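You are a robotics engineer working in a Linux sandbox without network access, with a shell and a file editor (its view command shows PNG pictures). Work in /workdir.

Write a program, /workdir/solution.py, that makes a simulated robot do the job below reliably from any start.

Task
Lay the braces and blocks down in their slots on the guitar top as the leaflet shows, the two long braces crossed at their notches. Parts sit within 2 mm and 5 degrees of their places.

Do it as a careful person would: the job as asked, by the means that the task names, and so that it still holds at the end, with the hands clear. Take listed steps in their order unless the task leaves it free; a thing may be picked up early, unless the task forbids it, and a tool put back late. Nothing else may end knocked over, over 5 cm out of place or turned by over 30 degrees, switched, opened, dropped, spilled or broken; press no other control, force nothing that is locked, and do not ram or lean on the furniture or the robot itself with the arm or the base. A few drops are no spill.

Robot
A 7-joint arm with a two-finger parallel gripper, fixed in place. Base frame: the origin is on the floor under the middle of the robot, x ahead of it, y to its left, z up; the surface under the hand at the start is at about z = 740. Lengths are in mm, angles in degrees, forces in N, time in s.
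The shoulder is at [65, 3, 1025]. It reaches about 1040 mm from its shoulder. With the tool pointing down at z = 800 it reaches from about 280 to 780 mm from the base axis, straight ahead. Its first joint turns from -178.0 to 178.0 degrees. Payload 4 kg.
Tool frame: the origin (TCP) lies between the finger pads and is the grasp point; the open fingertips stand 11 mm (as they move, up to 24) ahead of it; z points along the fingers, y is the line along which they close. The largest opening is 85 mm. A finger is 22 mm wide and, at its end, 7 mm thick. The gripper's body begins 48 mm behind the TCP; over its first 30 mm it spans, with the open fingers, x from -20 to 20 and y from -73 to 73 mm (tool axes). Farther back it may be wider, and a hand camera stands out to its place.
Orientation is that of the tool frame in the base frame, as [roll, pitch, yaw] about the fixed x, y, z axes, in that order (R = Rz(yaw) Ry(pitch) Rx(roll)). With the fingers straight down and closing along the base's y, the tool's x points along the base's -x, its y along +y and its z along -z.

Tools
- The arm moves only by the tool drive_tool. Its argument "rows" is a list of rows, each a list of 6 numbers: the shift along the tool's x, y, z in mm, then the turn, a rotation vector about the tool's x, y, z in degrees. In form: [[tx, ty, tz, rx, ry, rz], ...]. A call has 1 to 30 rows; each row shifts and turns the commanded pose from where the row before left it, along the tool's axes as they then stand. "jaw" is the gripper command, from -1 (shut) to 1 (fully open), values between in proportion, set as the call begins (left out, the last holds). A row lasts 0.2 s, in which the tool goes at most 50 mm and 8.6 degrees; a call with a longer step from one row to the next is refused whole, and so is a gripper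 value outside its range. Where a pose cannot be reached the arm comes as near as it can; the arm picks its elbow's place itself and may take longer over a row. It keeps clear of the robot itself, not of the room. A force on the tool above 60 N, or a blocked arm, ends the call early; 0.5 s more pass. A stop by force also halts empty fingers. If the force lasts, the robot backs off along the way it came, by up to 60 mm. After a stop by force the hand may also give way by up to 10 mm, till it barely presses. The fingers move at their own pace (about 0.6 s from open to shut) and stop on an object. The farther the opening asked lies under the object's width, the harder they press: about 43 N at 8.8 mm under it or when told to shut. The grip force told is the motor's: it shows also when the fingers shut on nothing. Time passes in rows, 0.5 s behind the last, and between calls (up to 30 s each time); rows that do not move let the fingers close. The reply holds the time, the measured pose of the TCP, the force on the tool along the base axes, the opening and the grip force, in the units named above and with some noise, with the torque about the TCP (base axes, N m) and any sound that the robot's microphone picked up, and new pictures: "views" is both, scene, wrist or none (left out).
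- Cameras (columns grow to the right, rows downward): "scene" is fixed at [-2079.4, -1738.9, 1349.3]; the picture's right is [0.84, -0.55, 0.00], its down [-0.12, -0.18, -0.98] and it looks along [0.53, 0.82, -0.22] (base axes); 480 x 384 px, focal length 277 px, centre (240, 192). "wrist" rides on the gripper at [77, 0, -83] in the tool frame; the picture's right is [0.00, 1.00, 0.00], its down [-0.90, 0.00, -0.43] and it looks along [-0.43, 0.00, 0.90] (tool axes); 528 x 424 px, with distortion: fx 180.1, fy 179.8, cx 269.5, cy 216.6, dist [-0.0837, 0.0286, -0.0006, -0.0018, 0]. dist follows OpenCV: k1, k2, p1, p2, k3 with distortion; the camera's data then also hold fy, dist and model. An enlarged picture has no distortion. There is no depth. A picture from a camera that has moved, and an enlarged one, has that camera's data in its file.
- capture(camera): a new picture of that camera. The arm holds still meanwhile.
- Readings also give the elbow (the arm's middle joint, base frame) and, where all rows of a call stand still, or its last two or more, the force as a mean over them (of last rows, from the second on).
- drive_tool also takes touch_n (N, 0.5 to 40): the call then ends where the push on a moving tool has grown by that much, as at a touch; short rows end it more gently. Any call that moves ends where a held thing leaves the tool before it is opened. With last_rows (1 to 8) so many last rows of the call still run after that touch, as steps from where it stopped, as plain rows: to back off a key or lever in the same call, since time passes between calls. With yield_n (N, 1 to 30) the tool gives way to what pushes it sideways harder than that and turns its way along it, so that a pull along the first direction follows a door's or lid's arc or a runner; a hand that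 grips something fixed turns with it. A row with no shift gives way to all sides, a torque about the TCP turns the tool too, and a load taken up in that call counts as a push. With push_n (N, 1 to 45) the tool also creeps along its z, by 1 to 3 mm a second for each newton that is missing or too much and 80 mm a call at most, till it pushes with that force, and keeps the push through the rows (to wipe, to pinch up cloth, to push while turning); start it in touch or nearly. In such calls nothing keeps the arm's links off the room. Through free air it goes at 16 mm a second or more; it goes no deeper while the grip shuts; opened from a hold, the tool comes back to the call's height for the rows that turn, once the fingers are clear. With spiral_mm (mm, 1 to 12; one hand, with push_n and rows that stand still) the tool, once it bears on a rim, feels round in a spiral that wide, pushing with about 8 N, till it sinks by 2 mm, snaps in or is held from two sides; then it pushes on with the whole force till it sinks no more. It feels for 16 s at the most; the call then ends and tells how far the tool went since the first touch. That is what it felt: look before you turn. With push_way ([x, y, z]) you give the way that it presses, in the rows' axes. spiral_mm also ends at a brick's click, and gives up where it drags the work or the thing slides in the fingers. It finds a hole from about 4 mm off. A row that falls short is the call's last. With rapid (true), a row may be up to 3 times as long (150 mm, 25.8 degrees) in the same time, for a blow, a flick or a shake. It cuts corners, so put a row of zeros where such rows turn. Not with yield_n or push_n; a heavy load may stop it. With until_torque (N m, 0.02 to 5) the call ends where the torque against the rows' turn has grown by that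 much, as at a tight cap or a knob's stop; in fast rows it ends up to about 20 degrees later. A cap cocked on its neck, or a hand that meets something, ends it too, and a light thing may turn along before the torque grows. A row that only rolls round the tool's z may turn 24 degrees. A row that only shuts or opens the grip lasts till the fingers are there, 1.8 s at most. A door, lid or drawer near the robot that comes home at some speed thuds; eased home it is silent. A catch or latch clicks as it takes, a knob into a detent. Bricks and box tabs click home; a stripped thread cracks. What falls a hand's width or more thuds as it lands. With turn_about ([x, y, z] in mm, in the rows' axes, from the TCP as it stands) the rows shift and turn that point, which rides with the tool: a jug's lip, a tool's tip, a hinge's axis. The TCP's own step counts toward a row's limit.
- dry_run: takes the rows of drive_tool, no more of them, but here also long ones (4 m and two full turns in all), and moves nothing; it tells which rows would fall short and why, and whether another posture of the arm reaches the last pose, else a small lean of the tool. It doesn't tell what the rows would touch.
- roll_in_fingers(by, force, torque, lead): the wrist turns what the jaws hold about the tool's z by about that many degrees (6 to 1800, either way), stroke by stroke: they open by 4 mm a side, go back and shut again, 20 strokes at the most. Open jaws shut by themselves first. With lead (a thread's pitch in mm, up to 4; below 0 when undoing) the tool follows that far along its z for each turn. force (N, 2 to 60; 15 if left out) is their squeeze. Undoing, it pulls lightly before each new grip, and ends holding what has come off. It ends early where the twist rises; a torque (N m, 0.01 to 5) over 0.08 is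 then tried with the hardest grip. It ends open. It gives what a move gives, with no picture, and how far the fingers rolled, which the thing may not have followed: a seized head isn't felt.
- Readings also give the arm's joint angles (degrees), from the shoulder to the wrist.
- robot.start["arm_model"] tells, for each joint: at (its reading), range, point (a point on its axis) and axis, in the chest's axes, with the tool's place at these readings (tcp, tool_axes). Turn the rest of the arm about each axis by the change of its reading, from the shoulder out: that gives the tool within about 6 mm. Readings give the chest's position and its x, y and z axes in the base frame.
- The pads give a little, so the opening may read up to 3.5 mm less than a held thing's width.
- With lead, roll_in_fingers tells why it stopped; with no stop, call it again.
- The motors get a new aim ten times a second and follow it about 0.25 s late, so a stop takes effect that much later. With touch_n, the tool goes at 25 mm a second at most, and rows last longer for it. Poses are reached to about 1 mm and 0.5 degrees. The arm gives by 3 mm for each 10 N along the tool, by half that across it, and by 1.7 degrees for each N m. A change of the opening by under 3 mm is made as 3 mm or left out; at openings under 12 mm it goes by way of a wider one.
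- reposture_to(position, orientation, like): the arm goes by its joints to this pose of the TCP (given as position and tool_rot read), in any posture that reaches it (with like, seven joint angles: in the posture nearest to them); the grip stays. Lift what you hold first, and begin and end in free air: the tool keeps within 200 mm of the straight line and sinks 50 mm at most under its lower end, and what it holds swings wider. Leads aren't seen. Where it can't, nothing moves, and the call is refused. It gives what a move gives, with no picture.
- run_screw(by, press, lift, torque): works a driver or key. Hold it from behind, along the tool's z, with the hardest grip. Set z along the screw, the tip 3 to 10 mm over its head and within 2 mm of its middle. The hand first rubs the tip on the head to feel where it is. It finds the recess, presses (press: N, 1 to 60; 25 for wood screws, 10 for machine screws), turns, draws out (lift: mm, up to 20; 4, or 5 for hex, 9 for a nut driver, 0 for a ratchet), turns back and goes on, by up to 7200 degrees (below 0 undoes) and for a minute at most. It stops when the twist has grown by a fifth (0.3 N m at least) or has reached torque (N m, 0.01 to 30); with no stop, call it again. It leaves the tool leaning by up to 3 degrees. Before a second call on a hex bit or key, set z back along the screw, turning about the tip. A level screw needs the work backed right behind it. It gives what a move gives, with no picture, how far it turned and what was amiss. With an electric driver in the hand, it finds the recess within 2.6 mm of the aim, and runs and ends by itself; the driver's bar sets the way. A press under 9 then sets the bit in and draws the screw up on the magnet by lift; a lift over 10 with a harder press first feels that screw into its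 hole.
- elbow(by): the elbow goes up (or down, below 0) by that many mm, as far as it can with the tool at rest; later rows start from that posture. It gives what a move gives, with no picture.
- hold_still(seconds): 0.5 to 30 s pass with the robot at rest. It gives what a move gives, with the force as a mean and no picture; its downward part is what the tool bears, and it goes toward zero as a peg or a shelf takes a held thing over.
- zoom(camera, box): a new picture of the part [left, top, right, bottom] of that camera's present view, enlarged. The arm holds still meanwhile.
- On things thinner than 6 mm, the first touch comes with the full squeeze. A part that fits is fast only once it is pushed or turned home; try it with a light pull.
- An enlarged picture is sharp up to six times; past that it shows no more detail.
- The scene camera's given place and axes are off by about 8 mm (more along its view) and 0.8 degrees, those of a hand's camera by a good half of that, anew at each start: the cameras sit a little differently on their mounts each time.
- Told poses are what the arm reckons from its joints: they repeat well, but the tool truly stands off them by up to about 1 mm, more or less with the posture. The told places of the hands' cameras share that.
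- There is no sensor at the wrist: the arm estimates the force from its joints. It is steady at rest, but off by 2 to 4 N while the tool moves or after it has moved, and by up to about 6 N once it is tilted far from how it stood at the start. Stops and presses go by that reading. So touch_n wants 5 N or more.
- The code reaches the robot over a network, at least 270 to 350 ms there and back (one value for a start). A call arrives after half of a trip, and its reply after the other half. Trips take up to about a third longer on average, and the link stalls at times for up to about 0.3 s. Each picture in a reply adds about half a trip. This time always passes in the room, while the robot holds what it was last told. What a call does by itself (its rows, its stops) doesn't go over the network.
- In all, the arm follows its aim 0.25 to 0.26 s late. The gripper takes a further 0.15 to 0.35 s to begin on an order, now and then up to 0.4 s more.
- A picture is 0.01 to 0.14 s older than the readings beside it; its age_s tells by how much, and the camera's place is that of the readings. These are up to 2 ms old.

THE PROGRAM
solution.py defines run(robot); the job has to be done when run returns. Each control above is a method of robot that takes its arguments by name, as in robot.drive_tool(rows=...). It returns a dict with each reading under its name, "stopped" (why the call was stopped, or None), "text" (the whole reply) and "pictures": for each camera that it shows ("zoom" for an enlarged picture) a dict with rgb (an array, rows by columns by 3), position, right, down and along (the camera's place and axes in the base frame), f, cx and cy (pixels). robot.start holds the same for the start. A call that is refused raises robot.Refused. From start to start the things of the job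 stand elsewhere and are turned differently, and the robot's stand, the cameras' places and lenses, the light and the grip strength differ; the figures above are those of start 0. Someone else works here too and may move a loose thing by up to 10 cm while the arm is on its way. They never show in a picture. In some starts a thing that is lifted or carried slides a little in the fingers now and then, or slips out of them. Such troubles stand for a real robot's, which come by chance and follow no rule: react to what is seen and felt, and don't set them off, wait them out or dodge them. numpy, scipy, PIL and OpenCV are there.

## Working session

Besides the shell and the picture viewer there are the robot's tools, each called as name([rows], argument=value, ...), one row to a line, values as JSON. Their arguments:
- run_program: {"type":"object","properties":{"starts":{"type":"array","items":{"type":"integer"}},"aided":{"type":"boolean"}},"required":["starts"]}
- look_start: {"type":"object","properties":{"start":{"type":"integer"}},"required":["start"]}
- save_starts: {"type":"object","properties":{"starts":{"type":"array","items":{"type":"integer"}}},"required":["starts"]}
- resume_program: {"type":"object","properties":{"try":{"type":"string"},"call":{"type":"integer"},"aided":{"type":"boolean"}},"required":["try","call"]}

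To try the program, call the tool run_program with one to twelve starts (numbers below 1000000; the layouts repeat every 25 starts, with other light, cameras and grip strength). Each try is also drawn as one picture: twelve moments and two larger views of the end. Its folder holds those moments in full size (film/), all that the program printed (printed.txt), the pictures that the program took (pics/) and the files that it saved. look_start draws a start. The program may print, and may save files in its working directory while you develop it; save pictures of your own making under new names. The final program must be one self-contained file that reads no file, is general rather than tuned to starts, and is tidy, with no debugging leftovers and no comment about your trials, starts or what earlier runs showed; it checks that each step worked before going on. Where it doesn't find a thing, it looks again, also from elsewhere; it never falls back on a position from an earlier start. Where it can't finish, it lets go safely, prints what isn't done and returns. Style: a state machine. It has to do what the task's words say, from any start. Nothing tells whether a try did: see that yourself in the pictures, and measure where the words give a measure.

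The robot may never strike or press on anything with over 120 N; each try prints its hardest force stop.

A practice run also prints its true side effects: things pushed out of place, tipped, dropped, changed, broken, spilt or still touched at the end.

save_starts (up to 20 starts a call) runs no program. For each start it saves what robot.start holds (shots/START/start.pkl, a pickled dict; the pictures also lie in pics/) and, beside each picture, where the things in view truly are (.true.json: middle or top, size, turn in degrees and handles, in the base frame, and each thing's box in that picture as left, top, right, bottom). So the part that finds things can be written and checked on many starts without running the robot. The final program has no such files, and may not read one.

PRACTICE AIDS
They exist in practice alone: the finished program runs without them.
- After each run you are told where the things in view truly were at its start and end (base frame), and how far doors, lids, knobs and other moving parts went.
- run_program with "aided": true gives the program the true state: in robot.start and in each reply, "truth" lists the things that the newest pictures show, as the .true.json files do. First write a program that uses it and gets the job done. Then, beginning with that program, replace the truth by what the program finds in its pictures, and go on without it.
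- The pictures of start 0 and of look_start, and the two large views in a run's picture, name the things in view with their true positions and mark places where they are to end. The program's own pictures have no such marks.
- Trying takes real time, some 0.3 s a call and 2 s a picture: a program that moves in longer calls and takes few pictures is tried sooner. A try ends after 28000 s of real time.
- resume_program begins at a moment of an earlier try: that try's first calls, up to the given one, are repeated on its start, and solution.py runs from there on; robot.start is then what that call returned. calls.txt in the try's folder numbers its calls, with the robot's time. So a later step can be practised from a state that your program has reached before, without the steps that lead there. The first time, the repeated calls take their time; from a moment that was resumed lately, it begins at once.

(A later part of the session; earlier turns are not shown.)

```bash
cd /workdir/dev && cat p2b_fit.py p3_arm.py p4_scene.py
```

```text
# ------------------------------------------------------------------ a part in a picture
FIXED = 1e-3


def outline(view, kind, T, hidden, above=-1.0):
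    """The part's silhouette, where the view shows it: part points, pixels, normals, scale."""
    shape = SHAPES[kind]
    sight = apply(inv(T), view.eye) - shape.points
    rim = ((sight * shape.first).sum(1) > 0) != ((sight * shape.second).sum(1) > 0)
    rim &= shape.points[:, 2] > above
    points, turn = shape.points[rim], T[:3, :3].T
    pixels, normals, zoom = view.edge_frames(apply(T, points), shape.tangents[rim] @ turn,
                                             (shape.first + shape.second)[rim] @ turn)
    keep = view.inside(pixels, 5) & ~view.lookup(view.paint_part(kind, T), pixels + 3 * normals)
    keep &= ~view.lookup(hidden, pixels + 2 * normals) & ~view.lookup(hidden, pixels - normals)
    return points[keep], pixels[keep], normals[keep], zoom[keep]


def fit_part(sights, kind, T, sigma, reaches, above=-1.0):
    """Pull the part's silhouette onto the edges of wood.  `sights` holds (view, hidden) pairs.

    Gives the pose, and the share of the silhouette that has an edge on it."""
    x, share = np.zeros(6), 0.0
    for reach in reaches:
        marks, total = [], 0
        for view, hidden in sights:
            points, pixels, normals, zoom = outline(view, kind, T @ twist(x), hidden, above)
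            total += len(points)
            if len(points):
                offset, steep = view.find_edges(view.contrast, pixels, normals, np.maximum(reach * zoom, 2.0))
                pixels = pixels + normals * offset[:, None]
                good = (steep > max(1.5, 0.2 * np.median(steep))) & ~view.lookup(hidden, pixels + 2 * normals)
                marks.append((view, points[good], pixels[good], normals[good], zoom[good]))

        def residuals(y):
            at = T @ twist(y)
            return np.concatenate([((view.project(apply(at, points)) - pixels) * normals).sum(1)
                                   / np.maximum(1.0, 0.25 * zoom) for view, points, pixels, normals, zoom in marks])

        if sum(len(m[1]) for m in marks) < 8:
            return T, 0.0
        x = solve(residuals, x, sigma, scale=0.7 * reach, rounds=3)
        share = float((np.abs(residuals(x)) < 1.6).sum() / total)
    return T @ twist(x), share


# ------------------------------------------------------------------ the arm
class Blocked(Exception):
    """A move that cannot be made, or that was stopped on its way."""


class Arm:
    """Moves the tool to poses, and keeps track of the pose that is commanded."""

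    def __init__(self, robot):
        self.robot = robot
        self.shoulder = np.array(robot.start["chest position"], float)
        self.shoulder[:2] += robot.start["arm_model"]["point"][0][:2]
        self.mount_error = np.zeros(6)
        self.biases = []
        self.note(robot.start)
        self.command = self.tool

    def note(self, reply):
        self.reply, self.opening = reply, float(reply["opening"])
        roll, pitch, yaw = reply["tool_rot"]
        bias = np.mean(self.biases[-12:], 0) if self.biases else 0.0
        self.tool = pose(np.array(reply["position"], float) + bias, yaw, pitch, roll)
        return reply

    # -------------------------------------------------------------- reach
    def bearing(self, T, back=HAND_LENGTH):
        """The side, seen from the shoulder, on which the wrist lies, or a point that far behind T."""
        wrist = apply(T, (0, 0, -back)) - self.shoulder
        return float(np.degrees(np.arctan2(wrist[1], wrist[0])))

    def joints(self, T):
        """Stretch from shoulder to wrist, and the last two joints, with the elbow up."""
        wrist = T[:3, 3] - HAND_LENGTH * T[:3, 2] - self.shoulder
        stretch, out = np.linalg.norm(wrist), np.hypot(wrist[0], wrist[1])
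        dip = np.arccos(np.clip((stretch ** 2 + FOREARM ** 2 - UPPER_ARM ** 2) / (2 * stretch * FOREARM), -1, 1))
        slope = np.arctan2(wrist[2], out) - dip
        forearm = np.r_[wrist[:2] / out * np.cos(slope), np.sin(slope)] @ T[:3, :3]
        return stretch, np.degrees(np.arccos(forearm[2])), np.degrees(np.arctan2(forearm[1], forearm[0]))

    def reaches(self, T, slack=0.0):
        stretch, bend, spin = self.joints(T)
        return 255 + slack < stretch < 729 - slack and 8 < bend < 114 - slack / 3 and abs(spin) < 166 - slack

    # -------------------------------------------------------------- moves
    def path(self, goals, speed=45.0, start=None, turn=8.0):
        """Poses one row apart through the goals, never turning the wrist through its stop."""
        def numbers(T):
            yaw, lean, roll = hand_angles(T)
            return np.r_[T[:3, 3], self.bearing(T) + wrap(yaw - self.bearing(T)), lean, roll]

        poses, here = [], numbers(self.command if start is None else start)
        for goal in goals:
            change = numbers(goal) - here
            if np.abs(change).max() < 0.2 and goal is not goals[-1]:
                continue
            need = max(np.linalg.norm(change[:3]) / speed, np.abs(change[3:]).sum() / turn, 1e-6)
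            ramp = np.arange(1, int(np.ceil(need)) + (3 if need > 1 else 1))
            steps = np.minimum(np.minimum(ramp, ramp[::-1]), 2.0)
            for part in np.cumsum(steps) / steps.sum():
                at = here + change * part
                poses.append(hand(at[:3], *at[3:]))
            here = here + change
        return poses

    def rows(self, poses):
        chain = [self.command] + list(poses)
        return [untwist(inv(a) @ b).round(4).tolist() for a, b in zip(chain, chain[1:])]

    def drive(self, poses, **options):
        """Run the poses as rows.  Tells whether the robot ended the call early."""
        for first in range(0, len(poses), 30):
            chunk = poses[first:first + 30]
            reply = self.note(self.robot.drive_tool(rows=self.rows(chunk), **options))
            self.command = self.tool if reply["stopped"] else chunk[-1]
            if reply["stopped"]:
                return True
        return False

    def move(self, *goals, speed=45.0, **options):
        """Go through free air.  Raises Blocked where the arm does not get there."""
        poses = self.path(goals, speed)
        for first in range(0, len(poses), 30):
            chunk = poses[first:first + 30]
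            stopped = self.drive(chunk, **options)
            miss = untwist(inv(chunk[-1]) @ self.tool)
            self.command = self.tool
            if stopped or np.linalg.norm(miss[:3]) > 15 or np.linalg.norm(miss[3:]) > 3:
                raise Blocked(self.reply["stopped"] or "the arm fell short of a pose")

    def trust(self, share):
        """Take that share of the difference between command and reading for a lasting one."""
        self.command = self.command @ twist(share * untwist(inv(self.command) @ self.tool))

    def descend(self, goal, heights):
        """Come down on the goal by stages, averaging out the arm's errors.  Tells of a touch."""
        for stage, height in enumerate(heights):
            if self.feel(raised(goal, height), 7, 5):
                return True
            self.trust(max(1 / (stage + 1), 0.4))
        return False

    def set_jaws(self, opening, rows=2):
        self.drive([self.command] * rows, jaw=jaw_for(opening))

    def feel(self, goal, force=6.0, step=2.0):
        """Creep to the goal, and tell whether a touch ended that."""
        return self.drive(self.path([goal], step), touch_n=force)

    def unwind(self, T):
        """Go by the joints to T, into the posture with the elbow up and the wrist mid-range."""
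        roll, pitch, yaw = Rotation.from_matrix(T[:3, :3]).as_euler("xyz", degrees=True)
        like = [self.bearing(T), 15, 0, 85, 0, 75, float(self.joints(T)[2])]
        self.note(self.robot.reposture_to(position=T[:3, 3].tolist(), orientation=[roll, pitch, yaw], like=like))
        self.command = self.tool

    # -------------------------------------------------------------- pictures
    def look(self, points=None, box=None):
        """An enlarged picture that takes in these points, or this box of the camera's view."""
        if points is not None:
            pixels = View(dict(self.robot.start["pictures"]["wrist"], rgb=np.zeros((2, 2, 3))), 0, np.zeros(6)
                          ).project(points, self.tool @ MOUNT @ twist(self.mount_error))
            box = np.r_[pixels.min(0), pixels.max(0)]
        size = np.array(PICTURE_SIZE, float)
        low, high = np.clip(box[:2], 0, size), np.clip(box[2:], 0, size)
        half = size * np.clip(((high - low) / size).max(), 1 / 6, 1) / 2
        middle = np.clip((low + high) / 2, half, size - half)
        reply = self.robot.zoom(camera="wrist", box=[int(round(v)) for v in np.r_[middle - half, middle + half]])
        view = View(reply["pictures"]["zoom"], self.opening, self.mount_error)
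        self.biases.append(view.tool[:3, 3] - np.array(self.reply["position"], float))
        self.tool = view.tool
        return view


def jaw_for(opening):
    return float(np.clip(opening / 42.5 - 1, -1, 1))




# ------------------------------------------------------------------ what lies on the bench
CELL = 1.5
GRID = np.stack(np.meshgrid(np.arange(-330, 620, CELL), np.arange(-760, 760, CELL), indexing="ij"), -1)


class Part:
    """A brace or block.  `doubt` names what is still to be looked at: its stance or its notch."""

    def __init__(self, kind, T, doubt=None):
        self.kind, self.pose, self.doubt = kind, T, doubt

    @property
    def shape(self):
        return SHAPES[self.kind]

    @property
    def middle(self):
        return apply(self.pose, (0, 0, self.shape.height / 2))

    def solid(self):
        return apply(self.pose, self.shape.vertices)


def bare_bench(view):
    """The pixels that show the green bench."""
    green = (view.woodiness < -0.06) & (view.blueness < -0.02) & (view.brightness > 20)
    level = np.median(view.woodiness[green]) if green.mean() > 0.02 else -0.16
    return (view.woodiness < 0.25 * level + 0.01) & (view.woodiness < -0.02) & (view.blueness < 0)


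def sound_hole(wider, height):
    x, y, radius = SOUND_HOLE
    return np.array([apply(pose((x, y, height), angle), (radius + wider, 0, 0)) for angle in range(0, 360, 10)])


@functools.lru_cache(maxsize=None)
def plain_map(own_slot):
    """The distance from the board's wood on a grid of millimetres round the board's middle."""
    plain = np.ones((600, 600), np.uint8)
    polygons = [(BOARD_BOX[[0, 2, 6, 4]] * 1.02, 0), (MAT_POLYGON * 0.985, 1), (sound_hole(0, MAT_TOP), 0)]
    polygons += [(slot_outline(slot), 0) for slot in range(len(SLOTS)) if slot != own_slot]
    for points, value in polygons:
        cv2.fillPoly(plain, [np.rint((points[:, 1::-1] + 300) * 16).astype(np.int32)], value, cv2.LINE_8, 4)
    return cv2.distanceTransform(plain, cv2.DIST_L2, 3)


def match_footprint(worth, size):
    """The best place for a rectangle on a map of worths: score, cell, angle and the cells under it."""
    rows, cols = worth.shape
    spread, best = int(np.hypot(*size) / 2) + 1, (-np.inf, (0, 0), 0.0)
    if size[0] > 1.8 * np.hypot(rows, cols):
        return (*best, np.zeros(worth.shape, bool))

    def footprint(along_rows, along_cols, angle):
        offsets = np.stack(np.meshgrid(along_rows, along_cols, indexing="ij"), -1)
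        return (np.abs(offsets @ pose(yaw=angle)[:2, :2]) <= size / 2).all(-1)

    steps = np.arange(-spread, spread + 1)
    for angle in np.arange(0, 180, min(10.0, 200 / size[0])):
        model = footprint(steps, steps, angle).astype(np.float32)
        match = cv2.filter2D(worth, -1, model * size.prod() / model.sum(), borderType=cv2.BORDER_CONSTANT)
        _, score, _, (col, row) = cv2.minMaxLoc(cv2.blur(match, (3, 3)))
        best = max(best, (score, (row, col), angle))
    score, (row, col), angle = best
    return (*best, footprint(np.arange(rows) - row, np.arange(cols) - col, angle))


def poses_in_lump(shape, points):
    """Rough poses of a part that fills about the space of these points."""
    middle = points.mean(0)
    if shape.length > 3 * max(shape.width, shape.height):
        axis = np.linalg.eigh(np.cov(points.T))[1][:, -1]
        middle = middle + axis * np.percentile((points - middle) @ axis, [2, 98]).mean()
        yaw, pitch = np.degrees([np.arctan2(axis[1], axis[0]), -np.arcsin(axis[2])])
        angles = [(yaw, pitch, roll) for roll in range(0, 360 if shape.scalloped else 180, 45)]
    else:
        angles = [(yaw, *tilt) for yaw in range(0, 180, 30) for tilt in ((0, 0), (0, 45), (0, 90), (0, 135), (90, 0))]
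    return [pose(middle, *turn) @ pose((0, 0, -shape.height / 2)) for turn in angles]


class Scene:
    """The board and its hue, the bench's bounds in the board frame, the leaflet and the parts."""

    def __init__(self, board):
        self.board, self.level = board, board[2, 3]
        self.bounds = self.leaflet = self.rest = self.hue = None
        self.loose, self.laid = [], {}

    def parts(self, *without):
        return [p for p in self.loose + list(self.laid.values()) if p not in without]

    def missing(self):
        """The kinds of which a part is neither laid nor known on the bench; long braces count alike."""
        def tally(kinds):
            return collections.Counter(LOWER if kind == UPPER else kind for kind in kinds)

        return sorted(tally(slot[0] for slot in SLOTS) - tally(part.kind for part in self.parts()))

    def fixtures(self):
        solids = [apply(self.board, BOARD_BOX)]
        solids += [apply(self.board, np.vstack([bout, bout * (1, 1, 0)])) for bout in MAT_BOUTS]
        solids += [] if self.leaflet is None else [apply(self.leaflet, LEAFLET)]
        return solids

    def rest_bars(self):
        return [] if self.rest is None else [apply(self.rest, bar) for bar in REST_BARS]

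    def covered(self, view, *without, margin=2.0):
        """The pixels that the fingers, the plate's rest or known parts take up."""
        mask = view.paint([] if PLATE in self.missing() else self.rest_bars(), grow=2)
        for part in without:
            mask &= ~view.paint_part(part.kind, part.pose)
        mask |= view.fingers(margin)
        for part in self.parts(*without):
            if view.faces(part.solid()):
                mask |= view.paint_part(part.kind, part.pose, grow=2)
        return mask

    def off_bench(self, view, solids):
        """The pixels that show these solids, or what lies beyond the bench."""
        mask = view.paint([solid for solid in solids if view.faces(solid)], grow=2)
        at = apply(inv(self.board), view.on_level(self.level))[:, :2]
        return mask | ~((at > self.bounds[0] + 3) & (at < self.bounds[1] - 3)).all(1).reshape(mask.shape)

    def on_board(self, points):
        return (np.abs(apply(inv(self.board), points)[..., :2] - (0, BOARD_SHIFT)) < np.array(BOARD_HALF) - 3).all(-1).any()

    def pale(self, view):
        """The pixels that may look like light wood: the guitar top's, and the board's edge."""
        def flat(polygons, grow=0):
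            return view.paint(faces=[apply(self.board, polygon) for polygon in polygons], grow=grow)

        low = BOARD_TOP / MAT_TOP
        edge = flat([MAT_POLYGON * (1.025, 1.018, height) for height in (low, 1)], 2)
        edge &= ~flat([MAT_POLYGON * (0.985, 0.99, 1)])
        edge |= view.paint(self.fixtures()[:1], grow=3) & ~flat([BOARD_BOX[[1, 3, 7, 5]] * (0.975, 0.985, 1)])
        hole = flat([sound_hole(1.5, MAT_TOP)], 1) & ~(flat([sound_hole(-6, BOARD_TOP)]) & flat([sound_hole(-6, MAT_TOP)]))
        return edge | hole | flat([slot_outline(slot, SLOT_PLAY, SLOT_DEPTH) for slot in range(len(SLOTS))], 1)

    def plain(self, points, own_slot=None):
        """How far points at the mat's height keep off any wood of the board, in mm."""
        cells = np.rint(apply(inv(self.board), points)[:, :2] + 300).astype(int).clip(0, 599)
        return plain_map(own_slot)[cells[:, 0], cells[:, 1]]

    def wooden(self, view, own_slot=None):
        """The pixels in which wood of the board may show, against which a part does not stand out."""
        return (self.plain(view.on_level(self.level + MAT_TOP), own_slot) < 1.5).reshape(view.warm.shape)

    # -------------------------------------------------------------- the fixed things
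    def votes(self, views, masks, height, cells=GRID):
        """For each cell of the grid at this height, how many views have it in their masks."""
        points = apply(self.board, np.dstack([cells, np.full(cells.shape[:2], height)]))
        counts = np.zeros((len(masks[0]),) + cells.shape[:2], np.uint8)
        for view, own in zip(views, masks):
            pixels = view.project(points).astype(np.float32)
            for count, mask in zip(counts, own):
                count += cv2.remap(mask.astype(np.uint8), pixels, None, cv2.INTER_NEAREST)
        return counts

    def map_bench(self, views):
        """Find the board's hue, the bench's edges and the leaflet."""
        self.hue = np.median(np.concatenate([
            view.hue[view.paint(self.fixtures()[:1]) & ~view.paint(self.fixtures()[1:3], grow=4) & ~view.fingers()]
            for view in views]))
        masks = [(bare_bench(view) & ~view.fingers(), ~view.fingers()) for view in views]
        green, seen = self.votes(views, masks, 0.0)
        bare = cv2.morphologyEx((green > 0).astype(np.uint8), cv2.MORPH_OPEN, np.ones((7, 7), np.uint8)) > 0
        spans = [np.flatnonzero(bare.sum(1 - axis) > 60)[[0, -1]] for axis in (0, 1)]
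        self.bounds = np.array([GRID[i, j] for i, j in zip(*spans)])
        within = ((GRID > self.bounds[0]) & (GRID < self.bounds[1])).all(-1) & (GRID[..., 0] > BOARD_HALF[0] + 5)
        taken = np.where(within & (seen > 0), np.where(bare, -1.0, 1.0), 0.0).astype(np.float32)
        size, best = int(560 / CELL), (0.0, None)
        local = (np.stack(np.meshgrid(*[np.arange(size)] * 2, indexing="ij"), -1) - size // 2) * CELL
        for angle in np.arange(-30, 30.1, 1.0):
            x, y = np.moveaxis(local @ pose(yaw=angle)[:2, :2], -1, 0)
            depth = np.minimum(x + LEAFLET_HALF[0], LEAFLET_HALF[1] - np.abs(y))
            model = (np.sign(depth) * (np.abs(depth) < 20) * (x < 40)).astype(np.float32)
            match = cv2.filter2D(taken, -1, model, borderType=cv2.BORDER_CONSTANT) / np.abs(model).sum()
            _, score, _, (col, row) = cv2.minMaxLoc(match)
            if score > max(best[0], 0.5):
                best = score, self.board @ pose((*GRID[row, col], 0), angle)
        self.leaflet = best[1]

    # -------------------------------------------------------------- the parts
    def evidence(self, view, *without):
        """The view, where it can tell nothing, where it shows wood and where the bare bench."""
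        unknown = self.covered(view, *without) | self.off_bench(view, self.fixtures())
        bare = bare_bench(view)
        return view, unknown, ~unknown & ~bare & (view.warm > 0), ~unknown & bare

    def evidence_by_hue(self, view, dark, *without):
        """The like for a dark or a light part that may lie anywhere, also on the template."""
        tinted = view.hue > self.hue + 0.07 if dark else view.hue < self.hue - 0.06
        tinted = ndimage.binary_opening(tinted & (view.yellow > 0.08 * view.brightness + 3) & ~bare_bench(view), np.ones((3, 3)))
        hidden = self.covered(view, *without) | self.off_bench(view, self.fixtures()[3:] + self.rest_bars())
        unknown = hidden if dark else hidden | self.pale(view)
        return view.showing(tinted), unknown, tinted & ~unknown, ~ndimage.binary_dilation(tinted) & ~hidden

    def rested(self, kind, T):
        """Whether a part at T is the bridge plate on its rest."""
        return kind == PLATE and T[2, 3] > self.level + 5 and T[2, 2] > 0.995 and not self.on_board(T[:3, 3])

    def judge(self, evidence, kind, T, reaches=(5, 3, 1.5), askew=False):
        """Fit a loose part: its pose, the area of wood that it explains, and its truth (0 to 1)."""
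        shape = SHAPES[kind]
        evidence = [e for e in evidence if e[0].inside(e[0].project(apply(T, shape.points[::9]))).any()]
        on_rest = self.rested(kind, T) and PLATE in self.missing()

        def bars(view, T):
            return view.paint([apply(raised(T, -REST_HEIGHT), bar) for bar in REST_BARS] if on_rest else [])

        up = np.abs(T[2, :3]) > 0.8
        sights = [(view, unknown | bars(view, T) & ~view.paint_part(kind, T)) for view, unknown, _, _ in evidence]
        T, share = fit_part(sights, kind, T, np.where(np.r_[~up, up] | askew, 8, FIXED), reaches)
        right = wrong = 0.0
        for view, _, wood, bare in evidence:
            mask = view.paint_part(kind, T) | bars(view, T)
            area = (np.linalg.norm(T[:3, 3] - view.eye) / view.focal[0]) ** 2
            right, wrong = right + area * (mask & wood).sum(), wrong + area * (mask & bare).sum()
        return T, (right - wrong) * (0.5 + share), min(share + 0.3, 1.0) * right / (right + wrong + 1e-6)

    def restings(self, fallen):
        """The ways in which the missing parts may rest: kind, pose over the bench, size."""
        for kind in self.missing():
            shape, turns = SHAPES[kind], [np.eye(4)]
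            if fallen:
                turns += [pose(roll=roll) for roll in ((90, -90, 180) if shape.scalloped else (90,))]
                turns += [pose(pitch=90)] if "block" in kind else []
            for turn in turns:
                low, high = np.sort(apply(turn, shape.corners[[0, -1]]), 0)
                yield kind, shifted(turn, -np.r_[(low + high)[:2] / 2, low[2]]), high - low
            if kind == PLATE:
                yield kind, pose((0, 0, REST_HEIGHT)), shape.size + (0, 0, REST_HEIGHT)

    def guesses(self, views, masks, window, patch, fallen):
        """The parts and poses whose footprints fit into a patch of the grid, the fullest first."""
        cells, found = GRID[window], []
        wood, bare, dark = self.votes(views, masks, 3.0, cells)
        for kind, resting, size in self.restings(fallen):
            clear = bare + (0 if SHAPES[kind].scalloped else self.votes(views, masks, size[2] - 2, cells)[1])
            worth = np.where(clear > 0, -1.0, 1.0 * patch).astype(np.float32)
            score, cell, angle, under = match_footprint(worth, size[:2] / CELL)
            if score > 0.35 * size[:2].prod() / CELL ** 2 and (dark[under].sum() > 0.4 * wood[under].sum()) == SHAPES[kind].dark:
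                found.append((score, kind, self.board @ pose((*cells[cell], 0), angle) @ resting))
        found.sort(key=lambda guess: -guess[0])
        return [(kind, T) for score, kind, T in found if score > 0.3 * found[0][0]]

    def drop_moved(self, views):
        """Forget the loose parts whose places these views show without them."""
        for part in list(self.loose):
            points = apply(part.pose, part.shape.points[::5])
            showing = [view for view in views if view.faces(points) and view.inside(view.project(points), 8).mean() > 0.3]
            evidence = [self.evidence(view, part) for view in showing]
            if any((~view.lookup(unknown, view.project(points))).mean() > 0.3 for view, unknown, _, _ in evidence):
                T, _, truth = self.judge(evidence, part.kind, part.pose, reaches=(2, 1.5))
                if truth < 0.75 or np.linalg.norm(T[:3, 3] - part.pose[:3, 3]) > 3:
                    self.loose.remove(part)

    def find_parts(self, views, fallen, close=False):
        """Add the missing parts that explain the wood in these views.  They may have `fallen` over."""
        while self.missing():
            evidence, fits = [self.evidence(view) for view in views], []
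            masks = [(wood, cv2.erode(bare.astype(np.uint8), np.ones((2, 2), np.uint8)), wood & (view.hue > self.hue))
                     for view, _, wood, bare in evidence]
            wood, bare, _ = self.votes(views, masks, 3.0)
            _, labels, stats, _ = cv2.connectedComponentsWithStats(((wood > 0) & (bare == 0)).astype(np.uint8))
            for label in np.flatnonzero(stats[1:, 4] * CELL ** 2 > 80) + 1:
                left, top, width, height = stats[label, :4]
                window = np.s_[max(top - 8, 0):top + height + 8, max(left - 8, 0):left + width + 8]
                fits += self.best_fit(evidence, self.guesses(views, masks, window, labels[window] == label, fallen), fallen)
            if not fits:
                break
            for kind, T, _, _ in sorted(fits, key=lambda fit: -fit[3]):
                if kind in self.missing():
                    self.add(kind, T, "stance" if fallen and not close else None)

    def best_fit(self, evidence, guesses, fallen):
        """The fit that explains most, as a list of one or none.  A fallen part may lean on something."""
        fits = sorted(((kind, *self.judge(evidence, kind, T)) for kind, T in guesses), key=lambda fit: -fit[2])
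        if fallen and fits and fits[0][3] < (0.8 if fits[0][0] == PLATE else 0.95):
            for kind, T, _, _ in fits[:3]:
                T, area, truth = self.judge(evidence, kind, T, (6, 4, 3, 1.5), askew=True)
                if -2 < apply(T, SHAPES[kind].vertices)[:, 2].min() - self.level < 20:
                    fits.append((kind, T, area / 1.15, truth))
        return sorted((fit for fit in fits if fit[3] > 0.7), key=lambda fit: -fit[2])[:1]

    def add(self, kind, T, doubt):
        self.loose.append(Part(kind, T, doubt or ("notch" if kind == LOWER and T[2, 2] > 0.995 else None)))
        if self.rested(kind, T) and (self.rest is None or np.linalg.norm(self.rest[:2, 3] - T[:2, 3]) > 25):
            self.rest = pose((*T[:2, 3], self.level), heading(T))

    # -------------------------------------------------------------- parts that have gone astray
    def hull(self, evidence, heights, cells, least):
        """The points, and their labels, of lumps that `least` views show as wood and none as bare."""
        masks = [(wood, bare) for _, _, wood, bare in evidence]
        counts = np.array([self.votes([e[0] for e in evidence], masks, height, cells) for height in heights])
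        solid = (counts[:, 0] >= least) & (counts[:, 1] == 0)
        layer, row, col = np.nonzero(solid)
        labels = ndimage.label(solid, np.ones((3, 3, 3)))[0][solid]
        return np.c_[cells[row, col], np.asarray(heights)[layer]], labels

    def traces(self, views):
        """Where these views show wood of a missing part's colour: that colour and a place, the plainest first."""
        found = []
        for dark in {SHAPES[kind].dark for kind in self.missing()}:
            points, labels = self.hull([self.evidence_by_hue(view, dark) for view in views], range(3, 46, 6), GRID, 3)
            found += [(size, dark, apply(self.board, points[labels == label].mean(0)))
                      for label, size in enumerate(np.bincount(labels)) if size > 12]
        return [(dark, place) for _, dark, place in sorted(found, key=lambda trace: -trace[0])]

    def find_stray(self, views, dark, place, guesses):
        """Add the missing part that lies, in whatever pose, at this place.  Tells whether there is one."""
        kinds = [kind for kind in self.missing() if SHAPES[kind].dark == dark]
        evidence = [self.evidence_by_hue(view, dark) for view in views]
        reach = max((0.75 * SHAPES[kind].length + 25 for kind in kinds), default=0)
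        low, high = np.clip((apply(inv(self.board), place)[:2] - GRID[0, 0] + [[-reach], [reach]]) / CELL, 0, None).astype(int)
        points, labels = self.hull(evidence, np.arange(1, 90, 2.0), GRID[low[0]:high[0] + 1, low[1]:high[1] + 1], 2)
        sizes = np.bincount(labels, minlength=1)
        if sizes.max() > 30:
            big = sizes[labels] > 0.15 * sizes.max()
            points, labels = apply(self.board, points[big]), labels[big]
            nearest = labels == labels[np.linalg.norm(points - place, axis=1).argmin()]
            lumps = [points] if nearest.all() else [points, points[nearest]]
            guesses = guesses + [(kind, T) for kind in kinds for lump in lumps for T in poses_in_lump(SHAPES[kind], lump)]
        fits = [(kind, *self.judge(evidence, kind, T, (9, 6, 4), askew=True)) for kind, T in guesses if kind in kinds]
        fits = [(kind, *self.judge(evidence, kind, T, (4, 3, 2, 1.5), askew=True))
                for kind, T, _, _ in sorted(fits, key=lambda fit: -fit[2])[:4]]
        log('   strays', sizes.max(), [(k[:5], round(a), round(t, 2)) for k, _, a, t in fits])
        fits = [fit for fit in fits if fit[3] > 0.7 and fit[2] > 0.4 * SHAPES[fit[0]].length * SHAPES[fit[0]].width]
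        if fits:
            self.add(*max(fits, key=lambda fit: fit[2])[:2], None)
        return bool(fits)
```

```bash
cd /workdir/dev && cat p5_plan.py
```

```text
# ------------------------------------------------------------------ room for the hand
ABOVE, HOVER, MOST_LEAN = 70.0, 32.0, 68.0
PAD = np.array([(x, 0, -z) for x in np.arange(-10.5, 11) for z in np.arange(0.25, 24, 0.5)])


def skin(points, step):
    """Points about `step` apart on the hull of these points."""
    found = []
    for a, b, c in points[ConvexHull(points).simplices]:
        count = int(max(np.linalg.norm(b - a), np.linalg.norm(c - a), np.linalg.norm(c - b)) / step) + 1
        weights = np.array([(i, j, count - i - j) for i in range(count + 1) for j in range(count + 1 - i)])
        found.append(weights @ np.array([a, b, c]) / count)
    found = np.vstack([points] + found)
    return np.vstack([points, found[np.unique(np.floor(found / step), axis=0, return_index=True)[1]]])


@functools.lru_cache(maxsize=None)
def hand_points(opening):
    body, *fingers = finger_solids(opening)
    housing = [corners((-42, -45, -330), (42, 45, -78)), corners((40, -45, -125), (102, 45, -68))]
    return np.vstack([skin(solid, step) for solid, step in
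                      zip([body] + fingers + housing, (10, 3, 4, 6, 3, 4, 6, 25, 12))])


class Room:
    """The scene's solids, for asking how far points keep off them."""

    def __init__(self, scene, *without, mat=True):
        self.scene = scene
        solids = [s for i, s in enumerate(scene.fixtures()) if mat or i not in (1, 2)]
        solids += scene.rest_bars() + [part.solid() for part in scene.parts(*without)]
        self.solids = [(s.min(0) - 30, s.max(0) + 30, np.unique(ConvexHull(s).equations.round(5), axis=0))
                       for s in solids]
        self.to_board = inv(scene.board)

    def clearance(self, points):
        """The least distance to a solid or a wall, 30 at the most."""
        least = min(30.0, *(self.scene.bounds[1] - apply(self.to_board, points)[:, :2].max(0)))
        lowest, highest = points.min(0), points.max(0)
        for low, high, planes in self.solids:
            if (lowest < high).all() and (highest > low).all():
                near = points[((points > low) & (points < high)).all(1)]
                least = (near @ planes[:, :3].T + planes[:, 3]).max(1).min(initial=least)
        return least

    def around_hand(self, T, opening):
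        return self.clearance(apply(T, hand_points(round(opening))))


# ------------------------------------------------------------------ ways to take and lay a part
# `lean` and `roll` are those of the hand as it sets the part down.
Grasp = collections.namedtuple("Grasp", "tool opening width lean roll purpose")
Stroke = collections.namedtuple("Stroke", "start end arc")
LAY, MOVE, TURN = "lay in its slot", "move into the open", "turn onto its foot"


def seatings(kind, T):
    """The poses in which a part of this kind is as good as at T."""
    shape = SHAPES[kind]
    step = 360 if kind in (LOWER, UPPER) else 90 if shape.length == shape.width else 180
    return [T @ pose(yaw=turn) for turn in range(0, 360, step)]


def stance(part):
    """A frame under the part's middle with z upwards, and the part's axes along its x, y and z."""
    turn = part.pose[:3, :3]
    up = int(np.abs(turn[2]).argmax())
    axes = [axis for axis in range(3) if axis != up] + [up]
    frame = np.eye(4)
    frame[:3, 0], frame[:3, 2] = turn[:, axes[0]], turn[:, up] * np.sign(turn[2, up])
    frame[:3, 1] = np.cross(frame[:3, 2], frame[:3, 0])
    frame[:3, 3] = part.middle - frame[:3, 2] * part.shape.size[up] / 2
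    return frame, axes


def cross_section(part, frame):
    """The frame moved under the part's cross-section there, its width, and the height of its lower shoulder."""
    points = apply(inv(frame) @ part.pose, part.shape.points)
    _, y, z = points[np.abs(points[:, 0]) < np.abs(points[:, 0]).min() + 5].T
    middle = (y.min() + y.max()) / 2
    top = min(z[y <= middle].max(), z[y >= middle].max())
    return frame @ pose((0, middle, z.min())), np.ptp(y), top - z.min()


def rights(part, frame):
    """Whether a quarter turn that brings the frame's x upwards gets the part nearer to its foot."""
    before, after = part.pose[2, 2], frame[:3, 0] @ part.pose[:3, 2]
    return after > before + 0.5 if part.shape.scalloped else abs(after) > 0.5


def is_level(part):
    return np.abs(part.pose[2, :3]).max() > 0.995


class Planner:
    """Chooses grasps, ways and places that the arm reaches and that touch nothing."""

    def __init__(self, arm, scene):
        self.arm, self.scene, self.failed = arm, scene, []

    def workable(self, T):
        return self.arm.reaches(T, 1) and self.arm.reaches(raised(T, ABOVE), 1)

    def laying(self, part, held, seat, width, room=None):
        """The best seat for a part that is held so, with its cost; None if the hand does not fit."""
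        room, options = room or Room(self.scene, part, mat=False), []
        for T in seatings(part.kind, seat):
            tool = T @ inv(held)
            lowest = apply(tool, hand_points(round(width)))[:, 2].min() - self.scene.level
            if tool[2, 2] < -0.85 and lowest > SLOT_FLOOR + 0.4 and self.workable(tool):
                gap = room.around_hand(tool, width + RELEASE)
                if gap > 0.5:
                    spin = self.arm.joints(tool)[2]
                    options.append((3 * max(0, 3.5 - gap) + max(0, MAT_TOP - lowest) + (spin / 110) ** 2, T))
        return min(options, key=lambda option: option[0], default=None)

    def holds(self, part, purpose):
        """Ways to hold the part, as (cost, frame, width, top, tips' height, lean, roll, skew)."""
        frame, axes = stance(part)
        frame = pose((*part.middle[:2], part.solid()[:, 2].min()), heading(frame))
        shape, height = part.shape, part.shape.size[axes[2]]
        for turn in (0, 180, 90, 270):
            along, across = axes[:2] if turn % 180 == 0 else axes[1::-1]
            span, width = shape.size[[along, across]]
            if width > 70 or (shape.scalloped and axes[2] == 2 and across == 0):
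                continue
            best, best_lean, reach, side = 0.0, 0, max(span / 2 - 8, 5), frame @ pose(yaw=turn)
            if purpose == LAY:
                lows = {max(SLOT_DEPTH + 0.7, height - d) if height > 5 else 1.0
                        for d in (min(0.62 * height, 19), 0.42 * height, 4.0)}
                best, reach = 42.0 if span > 250 else 0.0, 25 if span > 100 else 0.15 * span
                tilts = [(lean, 0, 0) for lean in (0, 6, -6, 12, -12, 18, 24)
                         if abs(lean) < 2.2 * height and (across == 1 or span == width)]
            elif purpose == TURN:
                lows, best, best_lean, reach = {max(1.0, height - 20)}, max(0.0, 9.5 - span / 2), MOST_LEAN - 90, 1
                tilts = [(lean, 0, 0) for lean in (0, -11, -22) if rights(part, side)
                         and -lean < 3.5 * (height - 7) + 1 and MOST_LEAN - lean > np.degrees(np.arctan2(span, height)) + 10]
            else:
                reach = max(shape.rise[0, 0] - FINGER_HALF, 1) if shape.scalloped and across == 2 else reach
                tilts = list(itertools.product((0, 10, -10, 20, -20, 30, 40), (0, 7, -7, 14, -14), (0, 20, -20, 35, -35)))
            for offset in best + reach * np.array([0, 0.3, -0.3, 0.6, -0.6, 1, -1]):
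                at, top = side @ pose((offset, 0, 0)), height if axes[2] != 2 or along else shape.top(offset)
                if purpose == MOVE:
                    at, width, top = cross_section(part, at)
                    over_mat = self.scene.level + MAT_TOP + 1.0 - at[2, 3]
                    lows = {max(1.0, low) for low in (top - 22, 0.45 * top, top - 4, over_mat) if low < top - 1.5}
                for low, (lean, roll, skew) in itertools.product(lows, tilts):
                    overlap = top - low - (width + 11) * abs(np.sin(np.radians(roll)))
                    if overlap > (1.5 if purpose == MOVE and not roll else 2.5):
                        cost = (3 * abs(offset - best) / reach + 5 * (low - min(lows)) / height + 12 * max(0, 2.5 - overlap)
                                + ((lean - best_lean) / 10) ** 2 + (roll / 4) ** 2 + (skew / 9) ** 2)
                        yield cost, at, width, top, low, lean, roll, skew

    def grasp(self, part, purpose, seat=None):
        """The cost of the best grasp for this purpose, and the grasp; None if there is no room for one."""
        room, at_slot, best = Room(self.scene, part), Room(self.scene, part, mat=False), (np.inf, None)
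        for cost, frame, width, top, low, lean, roll, skew in sorted(self.holds(part, purpose), key=lambda h: h[0]):
            if cost >= best[0]:
                break
            tool = hand((0, 0, 0), skew, lean, roll) @ pose((0, 0, -tip_length(width)))
            if not self.arm.reaches(frame @ raised(tool, low), -15):
                continue
            span = width / np.cos(np.radians(skew)) + 2 * FINGER_HALF * abs(np.tan(np.radians(skew)))
            for play in (6.0, 3.5, 2.0):
                opening = max(span + 2 * play, 12.0)
                lowest = min(apply(tool, hand_points(round(o)))[:, 2].min() for o in (width, min(opening, 85)))
                T = raised(tool, low - lowest)
                pad = apply(T, PAD + (0, 0, tip_length(width)))
                T = frame @ shifted(T, -np.r_[pad[pad[:, 2] < top].mean(0)[:2], 0])
                fits = opening <= 85 and apply(T, hand_points(round(width)))[:, 2].min() > self.scene.level + 0.5
                gap = room.around_hand(T, opening) if fits and self.workable(T) else -1
                gap = min(gap, room.around_hand(T, width) + 1) if gap > 0.7 and purpose == MOVE else gap
                total = cost + 2.5 * max(0, 4 - gap) + (6 - play) + (self.arm.joints(T)[2] / 110) ** 2
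                total += 8 * sum(np.linalg.norm((T - other)[:3] * (30, 0, 30, 1)) < 8 for other in self.failed)
                if gap > 0.7 and total < best[0]:
                    laying = self.laying(part, inv(T) @ part.pose, seat, width, at_slot) if purpose == LAY else (0,)
                    if laying is not None and total + laying[0] < best[0]:
                        best = total + laying[0], Grasp(T, opening, width, MOST_LEAN if purpose == TURN else lean, roll / 2, purpose)
        return best

    def hover(self, part, held, seat):
        """The hand's pose beside the slot in which the camera has the part against plain ground."""
        room, options = Room(self.scene, part), []
        seen = part.shape.points[apply(held, part.shape.points)[:, 0] > -FINGER_HALF]
        ahead = apply(held, seen)[:, 0]
        for along, side, aside in itertools.product((0, 8, -8, 16, -16), (1, -1), (10, 16, 22, 28)):
            T = raised(seat, HOVER) @ pose((along, side * (part.shape.width + aside), 0))
            tool, points = T @ inv(held), apply(T, seen)
            eye = apply(tool, CAMERA_PLACE)
            behind = eye + (points - eye) * (self.scene.level + MAT_TOP - eye[2]) / (points[:, 2:] - eye[2])
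            plain = np.minimum(self.scene.plain(behind), 5.0)
            if self.arm.reaches(tool) and room.clearance(points) > 8:
                worth = 2 * plain[ahead > ahead.max() - 2].mean() + plain.mean()
                options.append((worth - (abs(along) + aside) / 20, tool))
        return max(options, key=lambda option: option[0], default=(0, raised(seat, ABOVE) @ inv(held)))[1]

    def on_rim(self, part, held, seat, width):
        """Where the part is to rest on the mat first, a little aside."""
        level = raised(seat, SLOT_DEPTH)
        room = Room(self.scene, part, mat=False)

        def worth(T):
            gaps = room.around_hand(T @ inv(held), width), room.clearance(apply(raised(T, -0.2), part.shape.points))
            return min(*gaps, 2.5) - np.linalg.norm(T[:2, 3] - self.scene.board[:2, 3]) / 20

        return max((level @ pose((0, aside, 0)) for aside in (2.6, -2.6)), key=worth)

    def walls(self, lengths):
        """Frames at the foot of the board's side edges, that far from a corner, x pointing outwards."""
        return [self.scene.board @ pose((end * (BOARD_HALF[0] - length), BOARD_SHIFT + side * BOARD_HALF[1], 0), 90 * side)
                for length, end, side in itertools.product(lengths, (1, -1), (1, -1))]

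    def places(self, part, held, grasp):
        """The hand's poses, but for their height, that may do for setting the part down; the best first."""
        scene, here, options = self.scene, self.arm.tool, []
        facing = (hand((0, 0, 0), 0, grasp.lean, grasp.roll) @ held)[:3, 2]
        if part.shape.scalloped and part.shape.length > 70 and abs(facing[2]) < 0.5:
            for wall in self.walls((25, 60, 100)):
                tool = hand((0, 0, 0), heading(wall) - np.degrees(np.arctan2(facing[1], facing[0])), grasp.lean, grasp.roll)
                yield shifted(tool, apply(wall, (26, 0, 0)) - (tool @ held)[:3, 3]), 15.0
            return
        for x, y, turn in itertools.product(range(-140, 400, 30), range(-540, 541, 30), range(-120, 121, 30)):
            tool = hand(apply(scene.board, (x, y, 0)), heading(scene.board) + turn, grasp.lean, grasp.roll)
            if 370 < np.linalg.norm((tool[:3, 3] - self.arm.shoulder)[:2]) < 660 and abs(y) > BOARD_HALF[1] + 30:
                outwards = (tool @ held)[:3, 2] @ scene.board[:3, 0]
                options.append((np.linalg.norm((tool - here)[:2, 3]) + abs(wrap(hand_angles(tool)[0] - hand_angles(here)[0]))
                                - 300 * outwards + 2 * max(0, abs(turn) - 90), tool))
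        options.sort(key=lambda option: option[0])
        yield from ((tool, margin) for margin in (29.0, 15.0) for _, tool in options)

    def free_place(self, part, held, grasp, avoid):
        """The hand's pose for setting the part down: in the open, or by the board if it is to be rolled up."""
        room, scene = Room(self.scene, part), self.scene
        points = apply(held, part.shape.points[::3])
        solid = np.vstack([apply(held, part.shape.vertices), hand_points(round(grasp.width))])
        for tool, margin in self.places(part, held, grasp):
            tool = raised(tool, scene.level - apply(tool, solid)[:, 2].min())
            if (self.workable(tool) and all(np.linalg.norm((tool[:3, 3] - other)[:2]) > 70 for other in avoid)
                    and (apply(room.to_board @ tool, points)[:, :2] > scene.bounds[0] + 25).all()
                    and room.clearance(apply(tool, points)) > margin
                    and room.around_hand(tool, min(grasp.width + RELEASE, 85)) > margin / 8
                    and self.route(raised(tool, 25), part, points) is not None):
                return tool
        return None

    def best_stroke(self, part, options):
        """Of (worth, stroke) pairs, the best one that the shut hand has room for."""
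        room, good = Room(self.scene, part), []
        for worth, stroke in options:
            gaps = [room.around_hand(T, 0) for T in stroke[:2]]
            if gaps[0] > 2 and gaps[1] > 0.5 and all(self.workable(T) for T in stroke[:2]):
                good.append((worth + 3 * min(gaps[0], 5) - abs(self.arm.joints(stroke.start)[2]) / 100, stroke))
        return max(good, key=lambda option: option[0], default=(0, None))[1]

    def nudge(self, part):
        """A slanting push on the part's end that swings it into the open."""
        frame, axes = stance(part)
        length, width = part.shape.size[axes[:2]]
        x, y, tip = length / 2 + FINGER_HALF + 3, width / 2 + FINGER_THICK - 5, tip_length(0)
        return self.best_stroke(part, (
            (way, Stroke(frame @ hand((end * x, side * y, tip), turn),
                         frame @ hand((end * (x - 3 - way), side * (y + way), tip + 1.5), turn), []))
            for turn, end, side, way in itertools.product((0, 180), (1, -1), (1, -1), (22, 16, 11, 7))))

    def tipping(self, part):
        """A push that topples a part that stands tall, or rolls a flat one up against the board's edge."""
        room, (frame, axes), options = Room(self.scene, part), stance(part), []
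        width, height = part.shape.size[axes[1:]]
        for side, turn in itertools.product((frame @ pose(yaw=yaw) for yaw in (90, 270)), (0, 180)):
            if not rights(part, side):
                continue
            way, angles = 0.0, np.radians(np.arange(0, 91, 7.5))
            if width > height:
                gaps = [apply(inv(wall), side[:3, 3])[0] - width / 2 for wall in self.walls((0,))
                        if wall[:3, 0] @ side[:3, 0] > 0.96]
                if not gaps or not -2 < gaps[0] < 35 or abs(apply(room.to_board, side[:3, 3])[0]) > BOARD_HALF[0] - 15:
                    continue
                way = gaps[0] + 4
                arc = [(3 * sin + width * (cos - 1) - 1.2, 0, (width - 2.5) * sin + (height - 3) * (cos - 1))
                       for sin, cos in zip(np.sin(angles), np.cos(angles))]
            else:
                if room.clearance(apply(side @ pose((-height - width, 0, 0)) @ inv(side), part.solid())) < 5:
                    continue
                arc = [(width * (cos - 1) - (height - 3) * sin, 0, (width + 1) * sin + (height - 3) * (cos - 1))
                       for sin, cos in zip(np.sin(angles[:9]), np.cos(angles[:9]))]
            x, tip = width / 2 + FINGER_HALF, tip_length(0)
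            options.append((0, Stroke(side @ hand((x + 7, 0, tip), turn), side @ hand((x - way, 0, tip + height - 3), turn),
                                      np.array(arc) @ side[:3, :3].T)))
        return self.best_stroke(part, options)

    def route(self, goal, carried=None, points=None, opening=None):
        """Goals that take the hand, and the points that it carries, up, across and down to `goal`."""
        room, here = Room(self.scene, carried), self.arm.tool
        body = np.vstack([hand_points(round(opening or self.arm.opening))] + ([] if points is None else [points]))

        def lifted(T, height):
            return raised(T, max(0.0, self.scene.level + height - apply(T, body)[:, 2].min()))

        def drawn_in(T, by):
            return shifted(T, -by * self.scene.board[:3, 0])

        best = (-np.inf, None)
        for back, height in itertools.product((0, 80, 160), (48, 66, 110)):
            ends = [lifted(here, height), lifted(goal, height)]
            vias = [drawn_in(T, min(back, max(0.0, apply(room.to_board, T[:3, 3])[0]))) for T in ends]
            goals = [ends[0]] + (vias if back else []) + [ends[1]]
            poses = self.arm.path(goals[1:], 22.0, goals[0], 4.0)
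            if all(self.arm.reaches(T, -6) for T in poses):
                gap = min(room.clearance(apply(T, body)) for T in poses)
                if gap > best[0]:
                    best = gap, goals + [goal]
                if gap > 14:
                    break
        at_ends = min(room.clearance(apply(lifted(T, 48), body)) for T in (here, goal))
        return best[1] if best[0] > np.clip(at_ends - 1.5, 0, 3) else None
```

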